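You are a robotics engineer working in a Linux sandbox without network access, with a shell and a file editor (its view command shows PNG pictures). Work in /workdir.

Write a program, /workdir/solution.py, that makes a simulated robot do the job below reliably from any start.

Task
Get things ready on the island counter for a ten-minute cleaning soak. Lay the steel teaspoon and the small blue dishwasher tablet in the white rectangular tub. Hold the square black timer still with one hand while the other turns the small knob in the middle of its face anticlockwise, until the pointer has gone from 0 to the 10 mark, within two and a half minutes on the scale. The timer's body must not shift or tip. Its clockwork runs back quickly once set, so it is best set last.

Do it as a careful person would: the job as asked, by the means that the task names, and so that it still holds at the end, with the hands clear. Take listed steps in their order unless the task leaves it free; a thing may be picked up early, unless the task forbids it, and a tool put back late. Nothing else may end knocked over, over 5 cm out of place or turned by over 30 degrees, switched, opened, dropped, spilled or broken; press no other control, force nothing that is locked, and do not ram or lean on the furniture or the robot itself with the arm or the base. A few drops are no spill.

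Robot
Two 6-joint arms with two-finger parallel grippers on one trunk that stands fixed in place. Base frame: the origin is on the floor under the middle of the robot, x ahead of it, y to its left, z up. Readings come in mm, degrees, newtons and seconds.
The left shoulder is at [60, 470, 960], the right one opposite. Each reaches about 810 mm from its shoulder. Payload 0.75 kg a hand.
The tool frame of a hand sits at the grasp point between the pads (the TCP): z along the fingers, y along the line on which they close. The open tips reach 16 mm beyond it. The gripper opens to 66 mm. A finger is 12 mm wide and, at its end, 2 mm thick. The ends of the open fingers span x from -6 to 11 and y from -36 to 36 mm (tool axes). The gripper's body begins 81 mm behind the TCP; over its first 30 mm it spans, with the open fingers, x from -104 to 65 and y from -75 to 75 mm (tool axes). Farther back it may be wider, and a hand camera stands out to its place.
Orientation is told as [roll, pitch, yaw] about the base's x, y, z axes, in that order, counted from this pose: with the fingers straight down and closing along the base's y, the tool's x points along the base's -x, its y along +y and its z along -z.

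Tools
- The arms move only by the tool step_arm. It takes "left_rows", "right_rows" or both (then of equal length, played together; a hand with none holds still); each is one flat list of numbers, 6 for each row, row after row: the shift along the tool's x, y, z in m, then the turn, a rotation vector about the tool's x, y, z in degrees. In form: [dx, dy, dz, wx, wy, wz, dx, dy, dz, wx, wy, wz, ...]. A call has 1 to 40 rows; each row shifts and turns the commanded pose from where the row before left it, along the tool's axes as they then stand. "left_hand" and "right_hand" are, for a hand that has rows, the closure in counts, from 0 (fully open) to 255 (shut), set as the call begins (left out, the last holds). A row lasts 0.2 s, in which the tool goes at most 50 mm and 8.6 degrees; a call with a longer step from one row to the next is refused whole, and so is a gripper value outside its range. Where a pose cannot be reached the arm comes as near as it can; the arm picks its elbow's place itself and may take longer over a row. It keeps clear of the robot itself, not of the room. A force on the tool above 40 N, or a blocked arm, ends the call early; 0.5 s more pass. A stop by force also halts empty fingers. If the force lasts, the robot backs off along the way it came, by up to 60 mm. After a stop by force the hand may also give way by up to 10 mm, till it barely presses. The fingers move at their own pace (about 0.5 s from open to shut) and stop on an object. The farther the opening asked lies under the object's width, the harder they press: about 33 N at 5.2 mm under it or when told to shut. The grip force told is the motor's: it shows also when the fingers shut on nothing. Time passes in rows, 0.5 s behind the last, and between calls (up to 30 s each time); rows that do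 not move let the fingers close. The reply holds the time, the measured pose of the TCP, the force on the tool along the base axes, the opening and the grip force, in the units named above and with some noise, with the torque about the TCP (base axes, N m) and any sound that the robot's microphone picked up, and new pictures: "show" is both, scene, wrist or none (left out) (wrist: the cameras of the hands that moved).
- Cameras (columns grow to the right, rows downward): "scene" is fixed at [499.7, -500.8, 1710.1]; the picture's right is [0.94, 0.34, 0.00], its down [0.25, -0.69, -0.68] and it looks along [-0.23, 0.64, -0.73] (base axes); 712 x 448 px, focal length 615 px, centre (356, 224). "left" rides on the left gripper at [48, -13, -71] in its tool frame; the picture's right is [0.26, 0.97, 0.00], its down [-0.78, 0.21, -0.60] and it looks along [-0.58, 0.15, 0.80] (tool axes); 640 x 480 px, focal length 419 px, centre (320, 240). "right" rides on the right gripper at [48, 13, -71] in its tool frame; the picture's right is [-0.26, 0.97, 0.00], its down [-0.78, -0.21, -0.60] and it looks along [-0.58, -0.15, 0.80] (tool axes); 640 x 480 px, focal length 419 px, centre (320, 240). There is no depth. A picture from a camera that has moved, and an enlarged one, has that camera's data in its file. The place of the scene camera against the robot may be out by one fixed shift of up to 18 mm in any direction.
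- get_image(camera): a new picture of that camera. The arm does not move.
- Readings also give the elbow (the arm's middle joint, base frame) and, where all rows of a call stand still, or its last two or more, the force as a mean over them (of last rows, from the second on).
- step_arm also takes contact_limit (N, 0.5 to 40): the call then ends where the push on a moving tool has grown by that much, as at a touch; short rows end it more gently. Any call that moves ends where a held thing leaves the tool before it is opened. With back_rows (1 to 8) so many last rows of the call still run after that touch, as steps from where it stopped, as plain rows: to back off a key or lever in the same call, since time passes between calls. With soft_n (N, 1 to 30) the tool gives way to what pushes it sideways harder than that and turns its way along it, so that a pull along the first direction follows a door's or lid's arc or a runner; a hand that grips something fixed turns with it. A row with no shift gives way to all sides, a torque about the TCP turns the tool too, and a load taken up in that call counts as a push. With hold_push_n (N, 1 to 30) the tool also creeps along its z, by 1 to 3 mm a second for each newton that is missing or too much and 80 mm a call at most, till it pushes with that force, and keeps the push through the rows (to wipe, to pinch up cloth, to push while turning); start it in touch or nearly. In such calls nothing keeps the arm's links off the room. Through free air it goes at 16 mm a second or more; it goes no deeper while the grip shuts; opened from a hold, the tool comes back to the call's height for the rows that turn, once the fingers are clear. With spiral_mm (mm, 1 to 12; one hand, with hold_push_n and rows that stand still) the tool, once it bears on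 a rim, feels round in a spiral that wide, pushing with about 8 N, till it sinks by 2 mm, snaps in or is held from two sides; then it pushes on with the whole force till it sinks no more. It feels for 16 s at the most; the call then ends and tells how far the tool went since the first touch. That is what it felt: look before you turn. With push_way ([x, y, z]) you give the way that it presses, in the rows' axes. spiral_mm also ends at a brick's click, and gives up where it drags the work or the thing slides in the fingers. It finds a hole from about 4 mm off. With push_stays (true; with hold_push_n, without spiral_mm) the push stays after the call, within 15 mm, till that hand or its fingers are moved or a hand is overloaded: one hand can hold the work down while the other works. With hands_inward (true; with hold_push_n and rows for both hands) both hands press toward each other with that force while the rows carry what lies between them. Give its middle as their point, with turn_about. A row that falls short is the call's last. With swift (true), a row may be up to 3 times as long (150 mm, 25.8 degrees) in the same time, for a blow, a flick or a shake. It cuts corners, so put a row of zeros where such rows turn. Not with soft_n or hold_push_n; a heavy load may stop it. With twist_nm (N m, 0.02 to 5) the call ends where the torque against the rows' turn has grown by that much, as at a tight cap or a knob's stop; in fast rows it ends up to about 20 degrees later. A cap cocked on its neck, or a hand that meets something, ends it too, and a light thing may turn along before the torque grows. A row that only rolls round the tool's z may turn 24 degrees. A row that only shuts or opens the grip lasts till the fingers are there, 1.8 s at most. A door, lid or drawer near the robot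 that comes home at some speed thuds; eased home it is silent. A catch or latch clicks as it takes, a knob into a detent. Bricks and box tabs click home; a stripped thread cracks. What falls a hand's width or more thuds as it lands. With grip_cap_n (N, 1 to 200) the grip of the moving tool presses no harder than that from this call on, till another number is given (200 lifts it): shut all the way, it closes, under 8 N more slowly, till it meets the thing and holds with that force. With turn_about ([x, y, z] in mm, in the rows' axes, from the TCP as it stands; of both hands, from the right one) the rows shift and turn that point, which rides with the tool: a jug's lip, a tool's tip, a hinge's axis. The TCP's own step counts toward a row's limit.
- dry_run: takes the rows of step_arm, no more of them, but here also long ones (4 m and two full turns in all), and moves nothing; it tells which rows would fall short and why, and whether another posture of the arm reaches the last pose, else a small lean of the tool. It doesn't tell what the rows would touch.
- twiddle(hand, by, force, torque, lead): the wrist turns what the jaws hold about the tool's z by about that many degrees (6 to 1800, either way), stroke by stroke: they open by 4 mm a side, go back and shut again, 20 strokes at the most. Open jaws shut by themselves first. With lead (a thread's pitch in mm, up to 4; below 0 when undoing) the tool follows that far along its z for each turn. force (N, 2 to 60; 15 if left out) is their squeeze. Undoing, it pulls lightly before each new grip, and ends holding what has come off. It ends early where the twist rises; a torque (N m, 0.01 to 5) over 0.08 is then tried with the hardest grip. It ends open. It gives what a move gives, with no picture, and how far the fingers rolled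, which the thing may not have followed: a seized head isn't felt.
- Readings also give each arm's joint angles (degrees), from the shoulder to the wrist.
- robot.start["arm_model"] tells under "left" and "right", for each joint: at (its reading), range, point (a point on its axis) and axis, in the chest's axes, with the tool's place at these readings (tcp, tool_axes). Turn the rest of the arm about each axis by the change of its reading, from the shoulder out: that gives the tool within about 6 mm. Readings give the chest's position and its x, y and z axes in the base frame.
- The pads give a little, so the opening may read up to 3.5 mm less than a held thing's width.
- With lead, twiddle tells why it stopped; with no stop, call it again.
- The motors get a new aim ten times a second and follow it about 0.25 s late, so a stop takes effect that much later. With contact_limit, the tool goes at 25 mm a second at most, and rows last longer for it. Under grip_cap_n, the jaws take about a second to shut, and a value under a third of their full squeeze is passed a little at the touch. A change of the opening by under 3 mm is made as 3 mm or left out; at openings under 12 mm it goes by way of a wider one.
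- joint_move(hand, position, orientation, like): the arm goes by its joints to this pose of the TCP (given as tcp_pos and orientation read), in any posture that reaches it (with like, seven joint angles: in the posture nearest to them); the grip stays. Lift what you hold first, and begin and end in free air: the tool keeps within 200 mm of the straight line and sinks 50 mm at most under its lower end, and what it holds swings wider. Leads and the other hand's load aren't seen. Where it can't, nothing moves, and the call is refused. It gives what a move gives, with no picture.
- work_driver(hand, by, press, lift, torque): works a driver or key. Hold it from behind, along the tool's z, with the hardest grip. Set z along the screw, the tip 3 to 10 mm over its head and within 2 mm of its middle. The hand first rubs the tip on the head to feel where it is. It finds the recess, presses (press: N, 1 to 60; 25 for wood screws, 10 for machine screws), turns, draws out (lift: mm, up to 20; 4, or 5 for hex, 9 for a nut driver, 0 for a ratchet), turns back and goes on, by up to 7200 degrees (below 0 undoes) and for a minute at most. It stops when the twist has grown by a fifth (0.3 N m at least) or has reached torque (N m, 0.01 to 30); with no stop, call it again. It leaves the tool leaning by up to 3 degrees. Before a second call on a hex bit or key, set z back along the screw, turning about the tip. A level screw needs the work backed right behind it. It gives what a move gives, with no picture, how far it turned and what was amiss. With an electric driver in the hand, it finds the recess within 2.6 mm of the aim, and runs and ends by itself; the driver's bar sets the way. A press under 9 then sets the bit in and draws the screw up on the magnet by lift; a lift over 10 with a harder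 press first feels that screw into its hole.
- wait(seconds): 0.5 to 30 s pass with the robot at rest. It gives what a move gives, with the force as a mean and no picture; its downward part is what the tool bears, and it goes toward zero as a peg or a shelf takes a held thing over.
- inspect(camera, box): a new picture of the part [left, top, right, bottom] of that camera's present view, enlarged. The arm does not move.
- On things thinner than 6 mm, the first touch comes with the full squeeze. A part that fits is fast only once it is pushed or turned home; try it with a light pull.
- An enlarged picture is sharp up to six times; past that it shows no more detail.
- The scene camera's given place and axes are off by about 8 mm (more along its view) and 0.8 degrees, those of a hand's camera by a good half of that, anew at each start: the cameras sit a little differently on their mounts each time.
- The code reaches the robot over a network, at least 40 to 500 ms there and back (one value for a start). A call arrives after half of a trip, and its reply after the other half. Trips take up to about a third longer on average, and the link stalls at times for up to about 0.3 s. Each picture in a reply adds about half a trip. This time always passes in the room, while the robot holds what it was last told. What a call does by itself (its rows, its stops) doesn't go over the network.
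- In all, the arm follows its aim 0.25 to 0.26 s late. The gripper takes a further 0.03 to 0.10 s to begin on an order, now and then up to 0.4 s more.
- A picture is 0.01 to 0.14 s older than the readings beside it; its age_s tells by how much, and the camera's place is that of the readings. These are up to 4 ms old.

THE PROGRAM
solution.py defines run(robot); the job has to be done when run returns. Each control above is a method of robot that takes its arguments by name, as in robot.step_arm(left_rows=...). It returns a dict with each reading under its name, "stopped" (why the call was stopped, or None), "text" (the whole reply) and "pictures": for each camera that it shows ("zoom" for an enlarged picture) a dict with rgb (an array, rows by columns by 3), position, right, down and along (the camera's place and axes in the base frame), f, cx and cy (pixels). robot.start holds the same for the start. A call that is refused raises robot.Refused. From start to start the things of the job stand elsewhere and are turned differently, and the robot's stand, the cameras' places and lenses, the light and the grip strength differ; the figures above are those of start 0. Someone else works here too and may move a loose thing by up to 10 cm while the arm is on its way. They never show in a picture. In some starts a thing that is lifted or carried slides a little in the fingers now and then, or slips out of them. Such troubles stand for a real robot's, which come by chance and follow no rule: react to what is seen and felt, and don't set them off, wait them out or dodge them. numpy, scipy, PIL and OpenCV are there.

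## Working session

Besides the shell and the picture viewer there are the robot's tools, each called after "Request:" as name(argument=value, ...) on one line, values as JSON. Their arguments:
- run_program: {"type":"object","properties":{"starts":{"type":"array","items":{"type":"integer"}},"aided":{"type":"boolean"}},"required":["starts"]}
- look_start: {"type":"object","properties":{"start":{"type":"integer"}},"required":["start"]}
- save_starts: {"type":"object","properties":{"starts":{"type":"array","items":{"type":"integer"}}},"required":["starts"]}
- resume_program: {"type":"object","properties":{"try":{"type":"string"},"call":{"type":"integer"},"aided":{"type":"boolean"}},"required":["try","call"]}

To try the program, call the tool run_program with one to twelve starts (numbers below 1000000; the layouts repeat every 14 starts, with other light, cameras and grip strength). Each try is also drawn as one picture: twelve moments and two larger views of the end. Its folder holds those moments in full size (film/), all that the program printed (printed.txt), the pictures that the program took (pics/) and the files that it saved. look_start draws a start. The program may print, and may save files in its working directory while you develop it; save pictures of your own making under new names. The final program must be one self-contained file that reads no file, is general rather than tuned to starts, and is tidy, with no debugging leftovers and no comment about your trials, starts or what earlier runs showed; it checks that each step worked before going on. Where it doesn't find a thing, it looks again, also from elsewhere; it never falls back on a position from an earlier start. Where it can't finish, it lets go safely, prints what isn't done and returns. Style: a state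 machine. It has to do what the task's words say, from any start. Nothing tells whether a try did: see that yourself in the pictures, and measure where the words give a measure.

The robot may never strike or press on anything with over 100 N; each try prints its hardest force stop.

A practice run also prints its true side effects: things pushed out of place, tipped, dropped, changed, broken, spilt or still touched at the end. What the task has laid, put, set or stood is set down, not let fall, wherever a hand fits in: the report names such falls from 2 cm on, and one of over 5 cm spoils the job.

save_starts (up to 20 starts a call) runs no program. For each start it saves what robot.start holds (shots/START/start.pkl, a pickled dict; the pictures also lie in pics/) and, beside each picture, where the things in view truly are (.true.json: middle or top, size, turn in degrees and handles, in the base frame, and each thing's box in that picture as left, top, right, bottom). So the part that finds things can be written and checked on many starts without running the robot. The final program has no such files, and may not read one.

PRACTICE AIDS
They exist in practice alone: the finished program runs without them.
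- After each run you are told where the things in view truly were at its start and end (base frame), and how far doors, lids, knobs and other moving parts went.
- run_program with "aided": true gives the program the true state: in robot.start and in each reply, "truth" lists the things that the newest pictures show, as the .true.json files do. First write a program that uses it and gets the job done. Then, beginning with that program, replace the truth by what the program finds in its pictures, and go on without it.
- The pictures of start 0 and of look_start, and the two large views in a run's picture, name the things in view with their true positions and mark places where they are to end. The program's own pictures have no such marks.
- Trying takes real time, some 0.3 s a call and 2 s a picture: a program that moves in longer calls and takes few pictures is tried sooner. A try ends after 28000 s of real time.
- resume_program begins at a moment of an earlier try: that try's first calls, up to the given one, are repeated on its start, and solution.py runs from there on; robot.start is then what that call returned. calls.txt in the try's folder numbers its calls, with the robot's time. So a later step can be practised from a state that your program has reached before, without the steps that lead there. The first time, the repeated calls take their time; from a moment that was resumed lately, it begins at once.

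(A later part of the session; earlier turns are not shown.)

View /workdir/my/p.png

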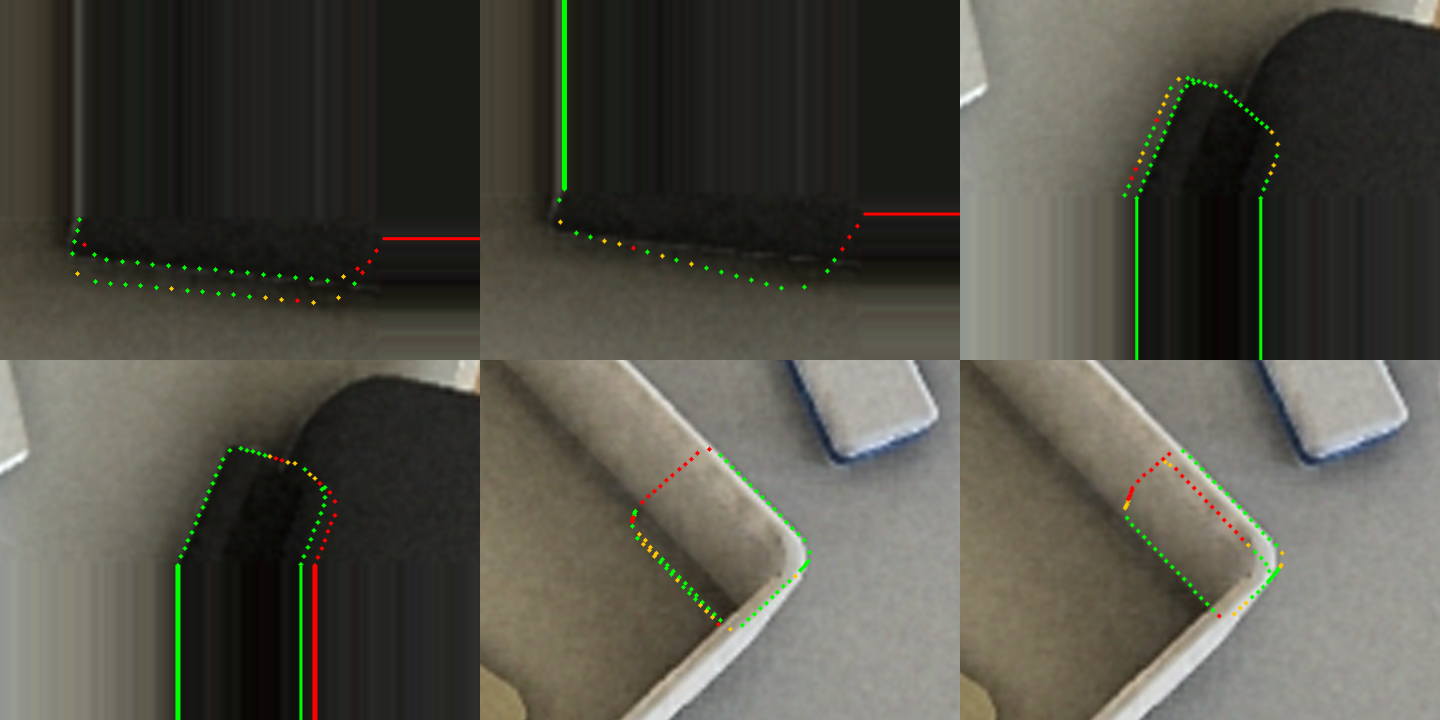

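```bash
cd /workdir && wc -l src/* dev/* && cat build.sh && cat src/p1_geometry.py src/p2_shapes.py
```

```text
   126 src/p1_geometry.py
   185 src/p2_shapes.py
   292 src/p3_vision.py
   234 src/p4_eyes.py
   404 src/p5_plan.py
   139 src/p6_arms.py
   133 src/p7_skills.py
   407 src/p8_job.py
  1920 dev/all.py
   109 dev/base.py
    14 dev/cache.py
    33 dev/cal.py
    34 dev/cal2.py
   346 dev/calib.pkl
     5 dev/calls.py
    22 dev/cmds.py
    57 dev/dims.py
    54 dev/dims2.py
    40 dev/dims3.py
    21 dev/e1.py
    23 dev/e2.py
    13 dev/e3.py
    35 dev/e4.py
    16 dev/e5.py
    22 dev/e6.py
    13 dev/e7.py
    21 dev/e8.py
    10 dev/ed.py
    43 dev/faults.py
    75 dev/fing.py
    91 dev/fit0.py
    21 dev/gaps.py
    10 dev/lay.py
    54 dev/lib.py
    10 dev/mos.py
    14 dev/ortho.py
    14 dev/play.py
    13 dev/plot.py
    31 dev/reach.py
    12 dev/sag1.py
    21 dev/sag2.py
    22 dev/sag3.py
     6 dev/show.py
     5 dev/t.py
    22 dev/t1.py
     9 dev/t10.py
    10 dev/t11.py
    21 dev/t12.py
    23 dev/t2.py
    12 dev/t3.py
    45 dev/t4.py
    15 dev/t5.py
    19 dev/t6.py
    23 dev/t7.py
    25 dev/t8.py
    12 dev/t9.py
    20 dev/v.py
     8 dev/v2.py
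    32 dev/views.py
    50 dev/wrap.py
  5516 total
#!/bin/bash
cd /workdir
if [ "$1" = final ]; then cat src/p*.py > solution.py; else cat src/p*.py dev/wrap.py $1 > solution.py; fi
python -m pyflakes solution.py 2>/dev/null | head; python -c "import ast;ast.parse(open('/workdir/solution.py').read())"; wc -l solution.py
"""Lay the teaspoon and the dishwasher tablet in the tub, then set the timer to ten minutes.

Lengths are in mm and angles in degrees; poses are 4 x 4 matrices. The hand cameras find the
things by their edges, and the same edges calibrate the arms. The job itself is the state machine
`Job` at the end of the file.
"""
import contextlib
import copy
import functools
import itertools
from collections import namedtuple

import cv2
import numpy as np
from scipy.spatial import cKDTree
from scipy.spatial.transform import Rotation

# ------------------------------------------------------------------------------------ geometry

X, Y, Z = np.eye(3)


def frame(rotation=np.eye(3), origin=(0, 0, 0)):
    rotation, origin = np.asarray(rotation, float), np.asarray(origin, float)
    pose = np.zeros(np.broadcast_shapes(rotation.shape[:-2], origin.shape[:-1]) + (4, 4))
    pose[..., :3, :3], pose[..., :3, 3], pose[..., 3, 3] = rotation, origin, 1
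    return pose


def shift(x=0, y=0, z=0):
    return frame(origin=np.stack(np.broadcast_arrays(x, y, z), -1))


def spin(axis, degrees):
    """The pose that turns about a coordinate axis, given as 'x', 'y' or 'z'."""
    angle = np.radians(degrees)
    i, j = {"x": (1, 2), "y": (2, 0), "z": (0, 1)}[axis]
    pose = np.tile(np.eye(4), np.shape(angle) + (1, 1))
    pose[..., i, i] = pose[..., j, j] = np.cos(angle)
    pose[..., j, i], pose[..., i, j] = np.sin(angle), -np.sin(angle)
    return pose


def undo(pose):
    back = np.swapaxes(pose[..., :3, :3], -1, -2)
    return frame(back, -(back @ pose[..., :3, 3:])[..., 0])


def carry(pose, points):
    """Points (..., n, 3) of a pose's own frame, told in the outer frame."""
    return points @ np.swapaxes(pose[..., :3, :3], -1, -2) + pose[..., None, :3, 3]


def length(vectors):
    return np.linalg.norm(vectors, axis=-1)


def unit(vectors):
    return vectors / (length(vectors)[..., None] + 1e-12)


def wrap(angle, period=360):
    return (angle + period / 2) % period - period / 2


def turn_vector(pose):
    return Rotation.from_matrix(pose[..., :3, :3]).as_rotvec(degrees=True)


def turn_matrix(vector):
    return Rotation.from_rotvec(vector, degrees=True).as_matrix()


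def blend(start, end, fractions):
    """Poses on the straight way from one pose to another."""
    step, part = undo(start) @ end, np.asarray(fractions, float)[:, None]
    return start @ frame(turn_matrix(part * turn_vector(step)), part * step[:3, 3])


# ---------------------------------------------------------------------------------- kinematics

SIDE = {"left": 1, "right": -1}
OTHER = {"left": "right", "right": "left"}
SHOULDER = {hand: np.array([60.0, 470.0 * side, 960.0]) for hand, side in SIDE.items()}
UPPER_ARM, FOREARM, HAND, BEND = 305.85, 300.0, 199.8, 11.227
POINTING_DOWN = spin("y", 180)
FULL_OPENING = 66.0


def forward(hand, joints):
    """The tool's pose for joints (waist, shoulder, elbow, forearm roll, wrist pitch, wrist roll)."""
    q, side = np.moveaxis(np.asarray(joints, float), -1, 0), SIDE[hand]
    return (frame(origin=SHOULDER[hand]) @ spin("z", -side * q[0]) @ spin("y", q[1] + BEND)
            @ shift(z=UPPER_ARM) @ spin("y", q[2] - BEND) @ shift(z=FOREARM)
            @ spin("z", -side * q[3]) @ spin("y", q[4]) @ spin("z", -side * q[5]) @ shift(z=HAND))


def inverse(hand, pose):
    """Joints for a pose; out of reach, the elbow's angle goes on falling below a straight arm's."""
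    side = SIDE[hand]
    wrist = pose[..., :3, 3] - HAND * pose[..., :3, 2] - SHOULDER[hand]
    cosine = (length(wrist) ** 2 - UPPER_ARM ** 2 - FOREARM ** 2) / (2 * UPPER_ARM * FOREARM)
    fold = np.arccos(np.clip(cosine, -1, 1))
    lean = (np.arctan2(length(wrist[..., :2]), wrist[..., 2])
            - np.arctan2(FOREARM * np.sin(fold), UPPER_ARM + FOREARM * np.cos(fold)))
    waist = np.arctan2(wrist[..., 1], wrist[..., 0])
    m = spin("y", -np.degrees(lean + fold)) @ spin("z", -np.degrees(waist)) @ pose
    joints = np.degrees(np.stack([
        -side * waist, lean, fold - np.maximum(cosine - 1, 0),
        -side * np.arctan2(m[..., 1, 2], m[..., 0, 2]), np.arccos(np.clip(m[..., 2, 2], -1, 1)),
        -side * np.arctan2(m[..., 2, 1], -m[..., 2, 0])], -1))
    return joints + [0, -BEND, BEND, 0, 0, 0]


def elbow_place(hand, joints):
    q = np.moveaxis(np.asarray(joints, float), -1, 0)
    return SHOULDER[hand] + UPPER_ARM * (spin("z", -SIDE[hand] * q[0]) @ spin("y", q[1] + BEND))[..., :3, 2]


def camera_mount(hand):
    """The hand camera's nominal pose in the tool's frame; its axes are right, down and along."""
    side = SIDE[hand]
    right, along = unit(np.array([[0.2614 * side, 0.9652, 0], [-0.5755, 0.1559 * side, 0.8028]]))
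    return frame(np.column_stack([right, np.cross(along, right), along]), [48.3, -13 * side, -71])


# -------------------------------------------------------------------------------------- shapes
# Each thing's own frame lies under its middle, on the counter. The timer faces along its x, and
# the spoon's bowl points along its x.

COUNTER = 950.0
TUB = np.array([190.0, 130.0, 67.4])
TUB_WALL, TUB_CORNER = 4.0, 8.0
TABLET = np.array([36.0, 26.0, 16.0])
TIMER_SIDE, TIMER_DEPTH, TIMER_CORNER, TIMER_BEVEL = 195.2, 44.2, 24.9, 3.9
KNOB_RADIUS, KNOB_FRONT, POINTER_HEIGHT = 12.0, 19.0, 2.4
DIAL = frame(np.column_stack([Y, Z, X]), [22.85, 0, 98])  # the middle of the timer's face, z outwards
SPOON = np.array([  # along the spoon: x, half width, height
    [-69, 0, 0.5], [-66.5, 4.9, 0.5], [-61, 6.4, 0.6], [-40, 5.8, 3.9], [-15, 3.7, 8], [5, 2.6, 10.5],
    [14, 2.8, 10.3], [21, 3.1, 7.5], [26, 6, 6.8], [34, 11.8, 6.1], [45, 14.3, 6.5], [56, 12.7, 7.8],
    [64, 6.5, 10.7], [68.6, 0, 11]])
FINGER_TIP = 17.5

# An edge is a row: point, tangent, the normals of the two faces that meet there (the second is zero
# for a painted edge), the radius of its rounding, and its look.
POINT, TANGENT, FACE_A, FACE_B, RADIUS, LOOK = slice(0, 3), slice(3, 6), slice(6, 9), slice(9, 12), 12, 13
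DARKER, EITHER, BRIGHTER, LINE = range(4)


def edge(start, end, face_a, face_b=None, radius=0.0, look=EITHER, pitch=6.0):
    """Probes along a straight edge; seen from `face_a`, a painted one has its inside on its left."""
    start, end = np.asarray(start, float), np.asarray(end, float)
    count = max(1, round(length(end - start) / pitch))
    if face_b is None:
        face_b, tangent = np.zeros(3), unit(end - start)
    else:
        tangent = np.cross(face_a, face_b)
    return np.array([np.r_[start + (end - start) * (k + 0.5) / count, tangent, face_a, face_b, radius, look]
                     for k in range(count)])


def ring(width, depth, corner, z):
    """A closed rounded rectangle, anticlockwise."""
    points = []
    for k, (sx, sy) in enumerate([(1, 1), (-1, 1), (-1, -1), (1, -1)]):
        for angle in np.radians(90 * k + np.linspace(0, 90, 2 + int(corner // 5))):
            points.append([sx * (width / 2 - corner) + corner * np.cos(angle),
                           sy * (depth / 2 - corner) + corner * np.sin(angle), z])
    return np.array(points + points[:1])


def rim(points, cap, outwards, radius, look, pitch):
    """The edge between a flat cap and the walls that stand along an anticlockwise ring."""
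    return np.vstack([edge(a, b, cap, outwards * unit(np.cross(b - a, Z)), radius, look, pitch)
                      for a, b in zip(points, points[1:]) if length(b - a) > 0.1])


def box_edges(width, depth, low, high, corner, bevel, look, pitch):
    inner = width - 2 * bevel, depth - 2 * bevel, corner - bevel
    edges = [rim(ring(*inner, high - bevel), Z, 1, bevel, look, pitch),
             rim(ring(*inner, low + bevel), -Z, 1, bevel, look, pitch)]
    for sx in (-1, 1):
        for sy in (-1, 1):
            x, y = sx * (width / 2 - corner), sy * (depth / 2 - corner)
            edges.append(edge([x, y, low + bevel], [x, y, high - bevel], sx * X, sy * Y, corner, look, pitch))
    return np.vstack(edges)


def painted(points, look, pitch):
    """The outline of a patch that faces up, given anticlockwise."""
    return np.vstack([edge(a, b, Z, None, 0, look, pitch) for a, b in zip(points, points[1:])])


def placed(pose, edges):
    edges = edges.copy()
    edges[:, POINT] = carry(pose, edges[:, POINT])
    for part in (TANGENT, FACE_A, FACE_B):
        edges[:, part] = edges[:, part] @ pose[:3, :3].T
    return edges


def timer_edges():
    angles = np.radians(np.arange(17) * 22.5)
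    circle = np.column_stack([np.cos(angles), np.sin(angles), 0 * angles]).round(9)
    marks = [edge(way * 47.5, way * 55, Z, None, 0, LINE, 4) for way in spin("z", np.arange(1, 12) * 30)[:, :3, 1]]
    body = box_edges(TIMER_SIDE, TIMER_SIDE, -TIMER_DEPTH / 2, TIMER_DEPTH / 2, TIMER_CORNER, TIMER_BEVEL, DARKER, 6)
    face = np.vstack([painted(88.9 * np.sign(circle) * np.abs(circle) ** 0.316, BRIGHTER, 6), *marks])
    edges = np.vstack([placed(shift(-DIAL[0, 3]) @ DIAL, body), placed(DIAL, face)])
    return edges[edges[:, 2] > 7]  # the foot and the shadow hide the lowest edges


def tub_edges():
    half = TUB_WALL / 2
    lip = ring(TUB[0] - TUB_WALL, TUB[1] - TUB_WALL, TUB_CORNER - half, TUB[2] - half)
    return np.vstack([box_edges(*TUB[:2], 1, TUB[2], TUB_CORNER, half, EITHER, 4), rim(lip, Z, -1, half, EITHER, 4)])


def finger_edges(opening):
    edges = []
    for side in (-1, 1):
        corners = np.array([[14.4, 17.2, -18], [7, 1.7, 18], [7, 0, 18], [-3, 0, 18], [-20, 4.7, -30]])
        corners = (corners + [0, opening / 2, 0]) * [1, side, 1]
        facing = unit(np.array([1, -0.3 * side, -0.5]))
        edges += [edge(*corners[k:k + 2][::side], facing, None, 0, DARKER, pitch)
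                  for k, pitch in ((0, 3), (2, 1.5), (3, 3))]
    return np.vstack(edges)


def box_balls(low, high, pitch, radius):
    """The surface of a box as rows (x, y, z, radius)."""
    axes = [np.linspace(a, b, 1 + int(np.ceil((b - a) / pitch))) for a, b in zip(low, high)]
    grid = np.stack(np.meshgrid(*axes), -1).reshape(-1, 3)
    grid = grid[((grid == low) | (grid == high)).any(1)]
    return np.column_stack([grid, np.full(len(grid), radius)])


def box_gap(points, half, corner=0.0):
    """Distance to a box about the origin; below zero inside."""
    beyond = np.abs(points) - half + corner
    return length(np.maximum(beyond, 0)) + np.minimum(beyond.max(-1), 0) - corner


def prism_gap(across, along):
    return np.hypot(np.maximum(across, 0), np.maximum(along, 0)) + np.minimum(np.maximum(across, along), 0)


def timer_gap(points):
    x, y, z = carry(undo(DIAL), points).T
    body = prism_gap(box_gap(np.column_stack([x, y]), 98, TIMER_CORNER), np.abs(points[:, 0]) - DIAL[0, 3])
    knob = prism_gap(np.hypot(x, y) - KNOB_RADIUS, np.abs(z) - KNOB_FRONT)
    foot = box_gap(points - [-25, 0, 0], [15, 80, 12])
    return np.minimum(np.minimum(body, knob), foot)


def tub_gap(points):
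    wall = np.abs(box_gap(points[:, :2], TUB[:2] / 2, TUB_CORNER) + TUB_WALL / 2) - TUB_WALL / 2
    return prism_gap(wall, points[:, 2] - TUB[2])


def spoon_gap(points):
    return np.minimum(box_gap(points, [69, 6, 11]), box_gap(points - [46, 0, 0], [23, 15, 11], 6))


# For the eyes a shape has edges, which show in one of a picture's channels with at least some contrast,
# the turn after which it looks the same, and the steps (x, y, yaw) in which it is sought. For planning it
# has its distance function, balls on its surface, and a line of points (x, height) by which to pinch it.
Shape = namedtuple("Shape", "edges channel contrast symmetry steps gap balls spine", defaults=(None,) * 5)


def spoon_shape(profile, pinched):
    outline = np.vstack([profile * [1, -1, 1], profile[-2::-1]])
    balls = np.vstack([np.column_stack([outline - Z, np.ones(len(outline))]), [45, 0, 1, 1]])
    along = np.linspace(*pinched, 7)
    return Shape(painted(outline, EITHER, 4), "colour", 0.025, 360, (10, 10, 12), spoon_gap, balls,
                 np.column_stack([along, np.interp(along, profile[:, 0], profile[:, 2]) - 1]))


def tablet_shape(turn=None):
    """The tablet with its blue layer up, or turned over in some way."""
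    edges, size = box_edges(35.4, 25.4, 10.2, 15.3, 3, 1.8, BRIGHTER, 2), TABLET
    if turn is not None:
        border = ring(35.4, 25.4, 3, 10.5)
        lines = [edge(a, b, unit(np.cross(b - a, Z)), None, 0, EITHER, 2) for a, b in zip(border, border[1:])]
        size = np.abs(turn[:3, :3]) @ TABLET
        edges = placed(shift(z=size[2] / 2) @ turn @ shift(z=-TABLET[2] / 2),
                       np.vstack([box_edges(35.6, 25.6, 0.2, 15.5, 3, 1.8, EITHER, 2), *lines]))
    half = size * [0.5, 0.5, 1]
    return Shape(edges, "blue" if turn is None else "colour", 0.03, 180 if size[2] < 20 else 360, (9, 9, 30),
                 lambda points: box_gap(points, half), box_balls(half * [-1, -1, 0], half, 18, 0),
                 np.array([[-1, 0.62 * size[2]], [1, 0.62 * size[2]]]))


TIMER_HULL = carry(DIAL, np.vstack([ring(TIMER_SIDE, TIMER_SIDE, TIMER_CORNER, z) for z in (0, -TIMER_DEPTH)]))
TUB_HULL = np.vstack([ring(*TUB[:2], TUB_CORNER, z) for z in (0, TUB[2])])
TUB_WALLS = [np.array([[*corner * (TUB[:2] / 2 - TUB_WALL), z] for corner in pair for z in (TUB_WALL, TUB[2])])
             for pair in np.array([[(1, 1), (-1, 1)], [(-1, 1), (-1, -1)], [(-1, -1), (1, -1)], [(1, -1), (1, 1)]])]
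HULLS = {"timer": TIMER_HULL, "tub": TUB_HULL}
SHAPES = {  # the ways in which each thing can lie, the usual one first
    "timer": [Shape(timer_edges(), "grey", 0.06, 360, (12, 12, 10), timer_gap,
                    np.column_stack([TIMER_HULL, np.ones(len(TIMER_HULL))]))],
    "tub": [Shape(tub_edges(), "colour", 0.015, 180, (12, 12, 10), tub_gap,
                  box_balls([-93, -63, 2], [93, 63, 65], 22, 2))],
    "tablet": [tablet_shape(turn) for turn in (None, spin("x", 180), spin("x", 90), spin("y", 90))],
    "spoon": [spoon_shape(SPOON, (-18, 14)), spoon_shape(SPOON * [1, 1, -1] + [0, 0, 12.5], (-42, -18))]}


def lying(place, rest=0.0):
    """The pose of a thing at place = (x, y, yaw) that rests so high above the counter."""
    place = np.asarray(place, float)
    return shift(place[..., 0], place[..., 1], COUNTER + rest) @ spin("z", place[..., 2])
```

```bash
cd /workdir && cat src/p3_vision.py
```

```text
# -------------------------------------------------------------------------------------- vision

WAYS = 16  # directions of an edge that are told apart


def sample(image, pixels):
    flat = (pixels - 0.5).astype(np.float32).reshape(len(pixels), -1, 2)
    values = cv2.remap(image, flat[..., 0], flat[..., 1], cv2.INTER_LINEAR, borderMode=cv2.BORDER_REPLICATE)
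    return values.reshape(pixels.shape[:-1] + (-1,))


class View:
    """A hand camera's picture with the readings that belong to it."""

    def __init__(self, hand, picture, joints, opening):
        self.hand, self.joints, self.opening = hand, joints, opening
        self.rgb = picture["rgb"].astype(np.float32)
        self.focal, self.centre = float(picture["f"]), np.array([picture["cx"], picture["cy"]], float)
        self.size = np.array(self.rgb.shape[1::-1])
        self.scale = cv2.GaussianBlur(self.rgb.mean(2), (0, 0), 2.5) + 25
        self.blockers = []  # convex parts of the other arm and what the hand holds, in the base frame

    def signal(self, channel):
        if channel == "blue":
            return self.rgb[..., 2:] - self.rgb[..., :1]
        if channel == "colour":
            return self.rgb / np.float32(np.sqrt(3))
        return self.rgb.mean(2, keepdims=True)

    def pixels(self, points):
        """Where points of the camera's frame show."""
        return self.centre + self.focal * points[..., :2] / np.maximum(points[..., 2:], 5)

    def free_of(self, solids, margin=4):
        """A mask of the picture outside some convex solids, given as points of the camera's frame."""
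        mask = np.ones(self.rgb.shape[:2], np.uint8)
        for solid in solids:
            ahead = solid[solid[:, 2] > 10]
            if len(ahead) > 2:
                cv2.fillConvexPoly(mask, cv2.convexHull(self.pixels(ahead).round().astype(np.int32)), 0)
        return cv2.erode(mask, np.ones((2 * margin + 1,) * 2, np.uint8), borderValue=0)

    def shows(self, mask, points):
        """Which points of the camera's frame lie in the mask."""
        column, row = np.moveaxis(np.clip(self.pixels(points), 0, self.size - 1).astype(int), -1, 0)
        return (mask[row, column] > 0) & (points[..., 2] > 10)


class EdgeMatcher:
    """Scores many guesses at once by how well a thing's edges would lie on those of a picture."""

    def __init__(self, view, shape, mask, zoom):
        def resized(image):
            return cv2.resize(image, None, fx=zoom, fy=zoom, interpolation=cv2.INTER_AREA)

        edges = shape.edges[shape.edges[:, LOOK] != LINE]
        self.edges = edges[np.linspace(0, len(edges) - 1, min(len(edges), 130)).astype(int)].astype(np.float32)
        self.focal, self.centre = view.focal * zoom, view.centre * zoom
        self.mask, scale = resized(mask), resized(view.scale)
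        signal = cv2.GaussianBlur(resized(view.signal(shape.channel)), (0, 0), 0.8)
        gx, gy = (np.atleast_3d(cv2.Sobel(signal, -1, *order, scale=0.125)) for order in ((1, 0), (0, 1)))
        xx, xy, yy = (gx * gx).sum(2), (gx * gy).sum(2), (gy * gy).sum(2)
        total = xx + yy + (shape.contrast * scale) ** 2
        self.responses = []
        for angle in np.arange(WAYS) * 2 * np.pi / WAYS:
            c, s = float(np.cos(angle)), float(np.sin(angle))
            response = ((c * c * xx + 2 * c * s * xy + s * s * yy) / total) ** 2 * self.mask
            self.responses.append(response if gx.shape[2] > 1 else response * (c * gx + s * gy > 0)[..., 0])
        self.tables = {}

    def table(self, slack):
        if slack not in self.tables:
            disc = cv2.getStructuringElement(cv2.MORPH_ELLIPSE, (2 * slack + 1,) * 2)
            spread = np.array([cv2.blur(cv2.dilate(r, disc), (slack | 1,) * 2) for r in self.responses])
            table = (spread - 0.4 * spread.mean(0) - 0.25) * self.mask
            self.tables[slack] = np.pad(table, ((0, 0), (1, 1), (1, 1))).astype(np.float32)
        return self.tables[slack]

    def score(self, poses, slack):
        """`poses` are poses of the thing in the camera's frame; `slack` is in pixels."""
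        table, e = self.table(slack), self.edges
        poses, eyes = poses.astype(np.float32), undo(poses)[:, :3, 3].astype(np.float32)
        points = e[:, POINT] + e[:, RADIUS, None] * unit(e[:, FACE_A] + e[:, FACE_B])
        lifted = np.vstack([points.T, np.ones(len(e), np.float32)])
        front_a, front_b = (eyes @ e[:, face].T > (points * e[:, face]).sum(1) for face in (FACE_A, FACE_B))
        gain = np.float32(self.focal) / np.maximum(poses[:, 2] @ lifted, 5)
        column, row = (np.clip(poses[:, k] @ lifted * gain + np.float32(self.centre[k] + 1), 0,
                               table.shape[2 - k] - 1).astype(np.int32) for k in (0, 1))
        lines = np.hstack([np.cross(points, e[:, TANGENT]), e[:, TANGENT]]).T
        nx, ny = (np.hstack([poses[:, k, :3], np.cross(eyes, poses[:, k, :3])]) @ lines for k in (0, 1))
        way = (np.arctan2(ny, nx) * np.float32(WAYS / 2 / np.pi) + np.float32(WAYS + 0.5)).astype(np.int32)
        way = (way + WAYS // 2 * (front_b != (e[:, LOOK] == BRIGHTER))) % WAYS
        return (table.ravel()[(way * table.shape[1] + row) * table.shape[2] + column] * (front_a != front_b)).sum(1)


def best_guesses(score, low, high, step, rng, count=4):
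    """A few well separated peaks of score(guesses, slack), sought from coarse to fine."""
    def scores(guesses, slack):
        return np.concatenate([score(guesses[k:k + 1000], slack) for k in range(0, len(guesses), 1000)])

    low, high, step = (np.asarray(v, float) for v in (low, high, step))
    axes = [np.linspace(a, b, 1 + int(np.ceil((b - a) / d))) for a, b, d in zip(low, high, step)]
    grid = np.stack(np.meshgrid(*axes), -1).reshape(-1, len(step))
    grid = grid[np.argsort(-scores(grid, 7))[:5000]]
    best = grid[np.sort(np.unique(grid // (2.5 * step), axis=0, return_index=True)[1])]  # one for each neighbourhood
    for slack, keep, spread in ((4, 180, 0.6), (4, 90, 0.35), (2, 45, 0.25), (2, 25, 0.12)):
        trials = best[:keep] + spread * step * rng.normal(size=(25,) + best[:keep].shape)
        trials[0] = best[:keep]
        values = scores(trials.reshape(-1, len(step)), slack).reshape(len(trials), -1)
        best = trials[values.argmax(0), np.arange(values.shape[1])][np.argsort(-values.max(0))]
    peaks = []
    for guess in best:
        if len(peaks) < count and all(np.abs((guess - peak) / step).max() > 1.5 for peak in peaks):
            peaks.append(guess)
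    return peaks


def outline(edges, pose):
    """The edge points that show from a camera, their outward normals in its picture, and their looks."""
    rays = edges[:, POINT] - undo(pose)[:3, 3]
    front_a, front_b = ((rays * edges[:, face]).sum(1) < 0 for face in (FACE_A, FACE_B))
    normals = unit(np.cross(rays, edges[:, TANGENT])) * np.where(front_a, 1, -1)[:, None]
    grazing = ~edges[:, FACE_B].any(1) & ((unit(rays) * edges[:, FACE_A]).sum(1) > -0.2)
    shown = (front_a != front_b) & ~grazing
    points = edges[:, POINT] + edges[:, RADIUS, None] * normals
    return points[shown], unit(normals[shown] @ pose[:2, :3].T), edges[shown, LOOK]


def edge_offsets(view, contrast, signal, pixels, normals, looks, reach):
    """How far along its normal each edge lies from where it is expected, and whether it is there."""
    steps = np.arange(-reach - 2.5, reach + 2.6, 0.5)
    across = normals[:, ::-1] * [1, -1]
    profile = sample(signal, pixels[:, None, None] + steps[:, None, None] * normals[:, None, None]
                     + np.array([-1.5, 0, 1.5])[:, None] * across[:, None, None]).mean(2)
    slope = (profile[:, 6:-2] - profile[:, 2:-6]) / 2
    groove = (profile[:, 8:] + profile[:, :-8])[..., 0] / 2 - profile[:, 4:-4, 0]
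    looks = looks[:, None]
    strength = np.select([looks == DARKER, looks == BRIGHTER, looks == LINE],
                         [np.maximum(slope[..., 0], -0.4 * slope[..., 0]), -slope[..., 0], groove], length(slope))
    before, here, after = strength[:, :-2], strength[:, 1:-1], strength[:, 2:]
    steps = steps[5:-5]
    merit = here * (here >= before) * (here >= after) * np.exp(-(steps / reach) ** 2)
    at = np.arange(len(merit)), merit.argmax(1)
    offsets = steps[at[1]] + 0.25 * (before[at] - after[at]) / np.minimum(before[at] - 2 * here[at] + after[at], -1e-6)
    return offsets, (merit[at] > 0) & (here[at] > contrast * sample(view.scale, pixels)[:, 0])


# ---------------------------------------------------------------------------------- estimation

# An arm's errors: joint offsets and the shoulder's shift, the same again for the part that changes
# with the posture, and the camera's shift and turn on its mount.
STEADY, PASSING, MOUNT = slice(0, 9), slice(9, 18), slice(18, 24)
ARM_SPREAD = np.r_[0.6, 0.4, 0.4, 2.3, 2, 2, 7, 6, 4, [0.05] * 3, [0.1] * 3, [0.5] * 3, [4] * 3, [0.25] * 3]
SLOTS = {"left": np.arange(24), "right": np.arange(24, 48), "fingers": np.arange(0),
         **{name: 48 + 3 * k + np.arange(3) for k, name in enumerate(SHAPES)}}


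class Fit(namedtuple("Fit", "belief hits probes surprise")):
    """How a thing's edges matched a picture, and the belief that follows from it."""

    @property
    def merit(self):
        return self.hits - 0.7 * self.probes - 0.5 * self.surprise

    @property
    def good(self):
        return self.hits >= 25 and self.merit > 2 and self.surprise < 25


class Belief:
    """A Kalman filter over the errors of both arms and the places (x, y, yaw) of the things."""

    def __init__(self):
        self.state = np.zeros(48 + 3 * len(SHAPES))
        self.cover = np.diag(np.r_[ARM_SPREAD, ARM_SPREAD, np.ones(3 * len(SHAPES))] ** 2)
        self.shape, self.rest = {}, {}  # of each thing whose place is known: how it lies, and how high
        self.last_joints = {hand: np.zeros(6) for hand in SIDE}
        self.counter = np.zeros((4, 3))  # its edges: outward normal and distance

    def copy(self):
        twin = Belief.__new__(Belief)
        twin.__dict__ = {key: value.copy() for key, value in self.__dict__.items()}
        return twin

    def place(self, name):
        return self.state[SLOTS[name]].copy()

    def pose(self, name):
        return lying(self.place(name), self.rest[name])

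    def inside_counter(self, points):
        return (self.counter[:, 2] - points[..., :2] @ self.counter[:, :2].T).min(-1)

    def within_tub(self, place):
        return box_gap((undo(self.pose("tub")) @ [*place[:2], COUNTER, 1])[:2], TUB[:2] / 2) < -TUB_WALL

    def contents(self):
        return [name for name, rest in self.rest.items() if rest]

    def forget(self, name):
        self.shape.pop(name, None)
        self.rest.pop(name, None)

    def assume(self, name, place, rest=0.0, shape=None, spread=15.0):
        """Forget what is known of a thing, and take it to be about here."""
        slots = SLOTS[name]
        self.state[slots], self.rest[name], self.shape[name] = place, rest, shape or SHAPES[name][0]
        self.cover[slots], self.cover[:, slots] = 0, 0
        self.cover[slots, slots] = spread ** 2

    def displace(self, name, motion, spread):
        pose = motion @ self.pose(name)
        place = [*pose[:2, 3], np.degrees(np.arctan2(pose[1, 0], pose[0, 0]))]
        self.assume(name, place, self.rest[name], self.shape[name], spread)

    def loosen(self, name, spread):
        self.cover[SLOTS[name], SLOTS[name]] += spread ** 2

    def move_on(self, view):
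        """Let the posture's own share of an arm's errors fade with the way that the arm has gone."""
        kept = 0.95 * np.exp(-length(view.joints - self.last_joints[view.hand]) / 60)
        slots = SLOTS[view.hand][PASSING]
        self.state[slots] *= kept
        self.cover[slots] *= kept
        self.cover[:, slots] *= kept
        self.cover[slots, slots] += (1 - kept ** 2) * ARM_SPREAD[PASSING] ** 2
        self.last_joints[view.hand] = view.joints

    def _errors(self, hand, state=None):
        arm = (self.state if state is None else state)[..., SLOTS[hand]]
        both = arm[..., STEADY] + arm[..., PASSING]
        return both[..., :6], both[..., 6:], arm[..., MOUNT]

    def tool(self, hand, joints, state=None):
        """Where the tool truly is at these joint readings."""
        offsets, moved, _ = self._errors(hand, state)
        return frame(origin=moved) @ forward(hand, joints + offsets)

    def joints(self, hand, pose):
        """The joint readings at which the tool truly has this pose."""
        offsets, moved, _ = self._errors(hand)
        return inverse(hand, frame(origin=-moved) @ pose) - offsets

    def mount(self, hand, state=None):
        error, nominal = self._errors(hand, state)[2], camera_mount(hand)
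        return frame(turn_matrix(error[..., 3:]) @ nominal[:3, :3], nominal[:3, 3] + error[..., :3])

    def camera(self, view, state=None):
        return self.tool(view.hand, view.joints, state) @ self.mount(view.hand, state)

    def seen_from(self, view, name, state):
        """The pose of a thing, or of the fingers, in the camera's frame."""
        if name == "fingers":
            return undo(self.mount(view.hand, state))
        return undo(self.camera(view, state)) @ lying(state[..., SLOTS[name]], self.rest[name])

    def fit(self, view, name, mask, guess=None):
        """Pull the estimate onto a thing's edges in a picture. This belief stays as it is."""
        shape = Shape(finger_edges(view.opening), "grey", 0.03) if name == "fingers" else self.shape[name]
        slots, state, signal = np.r_[SLOTS[view.hand], SLOTS[name]], self.state.copy(), view.signal(shape.channel)
        if guess is not None:
            state[SLOTS[name]] = guess
        nudges = np.vstack([np.zeros(len(state)), np.eye(len(state))[slots] * 0.01])
        prior = self.cover[np.ix_(slots, slots)]
        for reach in (7, 4, 2.5, 2, 2):
            poses = self.seen_from(view, name, state + nudges)
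            points, normals, looks = outline(shape.edges, poses[0])
            shown = view.shows(mask, carry(poses[0], points))
            if shown.sum() < 12:
                return Fit(self, 0, int(shown.sum()), 0.0)
            points, normals, looks = carry(poses, points[shown]), normals[shown], looks[shown]
            pixels = view.pixels(points)
            noise = np.hypot(0.7, 0.3 * view.focal / points[0, :, 2])
            reach *= np.median(noise) / 0.7
            offsets, found = edge_offsets(view, shape.contrast, signal, pixels[0], normals, looks, reach)
            slopes = ((pixels[1:] - pixels[0]) * normals).sum(-1).T / 0.01
            wanted, misses = offsets + slopes @ (state - self.state)[slots], offsets
            for _ in range(4):
                weights = found / noise ** 2 / (1 + (3 * misses / reach) ** 2) ** 2
                weights /= max(1.0, found.sum() / 50)  # neighbouring probes share their errors
                information = slopes.T @ (slopes * weights[:, None])
                gain = self.cover[:, slots] @ np.linalg.inv(np.eye(len(slots)) + information @ prior)
                change = gain @ (slopes.T @ (weights * wanted))
                misses = wanted - slopes @ change[slots]
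            state = self.state + change
        result = self.copy()
        result.state, cover = state, self.cover - gain @ information @ self.cover[slots]
        result.cover = (cover + cover.T) / 2
        hits = found & (np.abs(misses) < np.hypot(0.75, 0.6 * view.focal / points[0, :, 2]))
        return Fit(result, int(hits.sum()), len(found), float(change[slots] @ np.linalg.solve(prior, change[slots])))
```

```bash
cd /workdir && cat src/p4_eyes.py
```

```text
WORK_AREA = np.array([[230.0, -400.0], [850.0, 460.0]])  # lowest and highest x, y at which things are sought


def finger_solids(opening):
    """Both fingers as clouds of corner points in the tool's frame."""
    corners = np.array([[7, 0, 18], [-3, 0, 18], [7, 2, 18], [-29, 7, -54], [-20, 9, -75], [-20, 28, -75],
                        [-29, 28, -54], [18, 25, -36], [28, 28, -50], [28, 7, -52]], float)
    return [(corners + [0, opening / 2, 0]) * [1, side, 1] for side in (-1, 1)]


def pointer_points(angles, radii):
    """Points on the pointer, in the dial's frame, for each of some angles that it may stand at."""
    return carry(spin("z", angles), np.array([[0, radius, POINTER_HEIGHT] for radius in radii]))


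class Eyes:
    """Finds the things in the hand cameras' pictures and keeps the belief up to date."""

    def __init__(self):
        self.belief = Belief()
        self.rng = np.random.default_rng(0)

    def calibrate_mount(self, views):
        """Place a camera on its mount by the open fingers, which stay sharp in the mean of its views."""
        view = copy.copy(views[0])
        view.rgb = np.mean([v.rgb for v in views], 0)
        view.scale = np.mean([v.scale for v in views], 0)
        mask, nominal = view.free_of([]), camera_mount(view.hand)
        matcher = EdgeMatcher(view, Shape(finger_edges(view.opening), "grey", 0.03), mask, 0.5)
        fits = []
        for guess in best_guesses(lambda g, slack: matcher.score(undo(frame(origin=g) @ nominal), slack),
                                  [-12] * 3, [12] * 3, [2, 2, 3], self.rng, 2):
            trial = self.belief.copy()
            trial.state[SLOTS[view.hand][MOUNT][:3]] = guess
            fits.append(trial.fit(view, "fingers", mask))
        self.belief = max(fits, key=lambda fit: fit.hits).belief

    def past_fingers(self, view, solids):
        """The part of a picture that is hidden neither by the hand's own fingers nor by these convex solids."""
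        camera, mount = self.belief.camera(view), self.belief.mount(view.hand)
        return view.free_of([carry(undo(camera), solid) for solid in solids]
                            + [carry(undo(mount), finger) for finger in finger_solids(view.opening)])

    def mask(self, view, name, rest=0.0):
        """The part of a picture in which nothing that is known hides this thing."""
        belief, solids = self.belief, list(view.blockers)
        eye = belief.camera(view)[:2, 3]
        away = {thing: length(belief.place(thing)[:2] - eye) for thing in HULLS if thing in belief.shape}
        for other, distance in away.items():
            if distance < away.get(name, np.inf):
                parts = TUB_WALLS if other == "tub" and rest else [HULLS[other]]
                solids += [carry(belief.pose(other), part) for part in parts]
        return self.past_fingers(view, solids)

    def guesses(self, views, name, shape, low, high, rest=0.0):
        """Likely places of a thing, between two corners (x, y) or (x, y, yaw)."""
        scorers = []
        for view in views:
            camera = self.belief.camera(view)
            zoom = min(1.0, max(0.3, 1.3 * (camera[2, 3] - COUNTER) / view.focal))
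            scorers.append((EdgeMatcher(view, shape, self.mask(view, name, rest), zoom), undo(camera)))

        def score(places, slack):
            poses = lying(places, rest)
            return sum(matcher.score(back @ poses, slack) for matcher, back in scorers)

        return best_guesses(score, [*low, 0][:3], [*high, shape.symmetry - shape.steps[2]][:3], shape.steps, self.rng)

    def follow(self, view, name, slack=0, spread=0.0):
        """Fit a thing where it is believed to be; failing that, up to `slack` mm from there.

        The second try takes the thing to have moved by about `spread`, else the arm to be off."""
        belief, rest = self.belief, self.belief.rest[name]
        mask = self.mask(view, name, rest)
        fit = belief.fit(view, name, mask)
        if slack and not fit.good and fit.probes > 20:
            belief, room = belief.copy(), np.array([slack, slack, 10])
            belief.loosen(name, spread)
            guesses = self.guesses([view], name, belief.shape[name], belief.place(name) - room,
                                   belief.place(name) + room, rest)
            second = max((belief.fit(view, name, mask, guess) for guess in [None, *guesses]), key=lambda f: f.merit)
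            fit = second if second.merit > 8 else fit
        if fit.good:
            self.belief = fit.belief
        return fit

    def discover(self, views, name):
        """Seek a large thing all over the counter, picture by picture, and take the clearest sight."""
        best = None
        for view in views:
            mask = self.mask(view, name)
            for guess in self.guesses([view], name, SHAPES[name][0], *WORK_AREA):
                trial = self.belief.copy()
                trial.move_on(view)
                trial.assume(name, guess)
                fit = trial.fit(view, name, mask)
                if fit.good and (best is None or fit.merit > best.merit):
                    best = fit
            if best and best.merit > 45:
                break
        if best:
            self.belief.assume(name, best.belief.place(name), spread=40)
        return best is not None

    def track(self, views, fitted):
        """Follow the known things through pictures of arms that may be far off, adding to the set of good fits."""
        for view in 2 * views:
            self.belief.move_on(view)
            for name in self.belief.shape:
                if (view, name) not in fitted and self.follow(view, name, 50).good:
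                    fitted.add((view, name))
        return fitted

    def agreement(self, views):
        """The share of the large things' edges that show where they should, for the arm that does worse."""
        counts, belief = {hand: np.zeros(2) for hand in SIDE}, self.belief.copy()
        for view, name in itertools.product(views, HULLS):
            belief.move_on(view)
            fit = belief.fit(view, name, self.mask(view, name))
            counts[view.hand] += fit.hits, fit.probes
        return min(hits / (probes + 20) for hits, probes in counts.values())

    def calibrate_arms(self, views):
        """Find the tub and the timer, and by them the errors of both arms; tells whether that has worked.

        An early false match can mislead all the others, so several orders are tried till all agree."""
        blank, best = self.belief, (0.75, self.belief)
        for ordered, (second, first) in itertools.product((views, views[::-1]), itertools.permutations(HULLS)):
            self.belief = blank.copy()
            fitted = self.track(ordered, set()) if self.discover(views, first) else set()
            before = self.belief.copy()
            if len(fitted) > 1 and self.locate(views, second, *WORK_AREA):
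                before.assume(second, self.belief.place(second))
                self.belief = before
                self.track(ordered, fitted)
                best = max(best, (self.agreement(views), self.belief), key=lambda entry: entry[0])
            if best[0] > 0.87:
                break
        self.belief = best[1]
        return self.belief is not blank

    def locate(self, views, name, low, high, rest=0.0, shape=None, least=4):
        """Seek a thing in all the pictures at once; keep the place that they agree on best."""
        before, best, shape = self.belief, (least, self.belief), shape or SHAPES[name][0]
        guesses = self.guesses(views, name, shape, low, high, rest)
        for guess in guesses + [guesses[0] + [0, 0, 180]] * (shape.symmetry == 360):
            self.belief, merit = before.copy(), 0
            self.belief.assume(name, guess, rest, shape)
            for view in views:
                self.belief.move_on(view)
                fit = self.follow(view, name)
                merit += fit.merit if fit.good else min(0, 0.3 * fit.merit)
            if merit > best[0] and (name in HULLS or self.belief.within_tub(self.belief.place(name)) == bool(rest)):
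                best = merit, self.belief
        self.belief = best[1]
        return best[0] > least

    def spot_tablet_in_tub(self, view):
        """Know the tablet in the tub by its blue alone, as it may lean on the spoon there."""
        x, y = np.meshgrid(np.arange(-88, 89, 2), np.arange(-58, 59, 2))
        points = carry(self.belief.pose("tub"), np.stack([x, y, TUB_WALL + TABLET[2] + 0 * x], -1))
        seen = carry(undo(self.belief.camera(view)), points)
        shown = view.shows(self.mask(view, "tablet", TUB_WALL), seen)
        red, _, blue = np.log(sample(view.rgb, view.pixels(seen))[shown] + 10).T
        patch = points[shown][blue - red > np.median(blue - red) + 0.5] if shown.sum() > 600 else []
        if len(patch) > 70:
            self.belief.assume("tablet", [*np.median(patch, 0)[:2], 0], TUB_WALL)
        return len(patch) > 70

    def find(self, views, name, low, high):
        """Seek a thing between two corners, however it lies; a small one is sought in the tub first."""
        if name in HULLS:
            return len(views) > 1 and self.locate(views, name, low, high, least=30)
        if name == "tablet" and any(self.spot_tablet_in_tub(view) for view in views):
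            return True
        tub = self.belief.place("tub")[:2]
        return any(self.locate(views, name, *area, shape) for shape in SHAPES[name]
                   for area in ((tub - 90, tub + 90, TUB_WALL), (low, high, 0.0)))

    def review(self, view, sought=None):
        """Check the known things against a new picture, and return their fits. The one sought may have shifted."""
        self.belief.move_on(view)
        fits = {}
        for name in [name for name in SHAPES if name in self.belief.shape]:
            self.belief.loosen(name, 0.5)
            fits[name] = self.follow(view, name, 20 * (name == sought), 12)
        return fits

    def counter_edges(self, views):
        """The rectangle about the things in which the counter is smooth, as rows (outward normal, distance)."""
        x, y = np.meshgrid(np.arange(160, 1000, 4), np.arange(-500, 600, 4))
        points, square = np.stack([x, y, COUNTER + 0 * x], -1), np.ones((3, 3), np.uint8)
        covered, rough = np.zeros((2,) + x.shape, np.uint8)
        for view in views:
            seen = carry(undo(self.belief.camera(view)), points)
            shown = cv2.erode(view.shows(self.mask(view, "counter"), seen).astype(np.uint8), square)
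            colour = np.log(sample(cv2.GaussianBlur(view.rgb, (0, 0), 1), view.pixels(seen)) + 20)
            covered |= shown
            rough |= shown & (cv2.morphologyEx(colour, cv2.MORPH_GRADIENT, square).max(-1) > 0.1)
        cells, rough = points[covered > 0], rough[covered > 0]
        bare = np.all([shape.gap(carry(undo(self.belief.pose(name)), cells)) > 22
                       for name, shape in self.belief.shape.items()], 0)
        cells, rough = cells[bare, :2], rough[bare]
        places = np.array([self.belief.place(name)[:2] for name in self.belief.shape])

        def side(angle):
            way, across = spin("z", angle)[:2, :2].T
            start = (places @ way).max()
            beyond = cells @ way - start
            band = (beyond > 0) & (beyond < 240) & (np.abs((cells - places.mean(0)) @ across) < 150)
            bins = (beyond[band] // 4).astype(int)
            share = np.bincount(bins, rough[band], 60) / (np.bincount(bins, minlength=60) + 5)
            return (share[1:] - share[:-1]).max(), [*way, start + 4 * np.argmax(np.r_[share, 1] > 0.6)]

        rectangles = [[side(angle + 90 * k) for k in range(4)] for angle in range(90)]
        return np.array([row for _, row in max(rectangles, key=lambda sides: sum(rise for rise, _ in sides))])

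    def pointer(self, view):
        """The pointer's angle, anticlockwise from the 0 mark; None if the picture does not show it."""
        dial, angles = self.belief.pose("timer") @ DIAL, np.arange(-30, 200, 0.5)
        knob = np.vstack([ring(2 * KNOB_RADIUS, 2 * KNOB_RADIUS, KNOB_RADIUS, z) for z in (0, KNOB_FRONT)])
        camera = self.belief.camera(view)
        points = carry(undo(camera) @ dial, pointer_points(angles, np.linspace(20, 44, 13)))
        shown = view.shows(self.past_fingers(view, [carry(dial, knob)]), points)
        red = np.log(sample(view.rgb, view.pixels(points))[..., 0] + 10)  # both the face and its sector are bright in red
        darkness = np.minimum(red[:-40], red[40:]) - (red[18:-22] + red[20:-20] + red[22:-18]) / 3
        shown = shown[:-40] & shown[20:-20] & shown[40:]
        darkness = (darkness * shown).sum(1) / np.maximum(shown.sum(1), 5)
        if darkness.max() < 0.2 or unit((undo(dial) @ camera)[:3, 3])[2] < 0.35:
            return None
        weights = np.maximum(darkness - 0.6 * darkness.max(), 0) * (np.abs(np.arange(len(darkness)) - darkness.argmax()) < 16)
        return float(weights @ angles[20:-20] / weights.sum())
```

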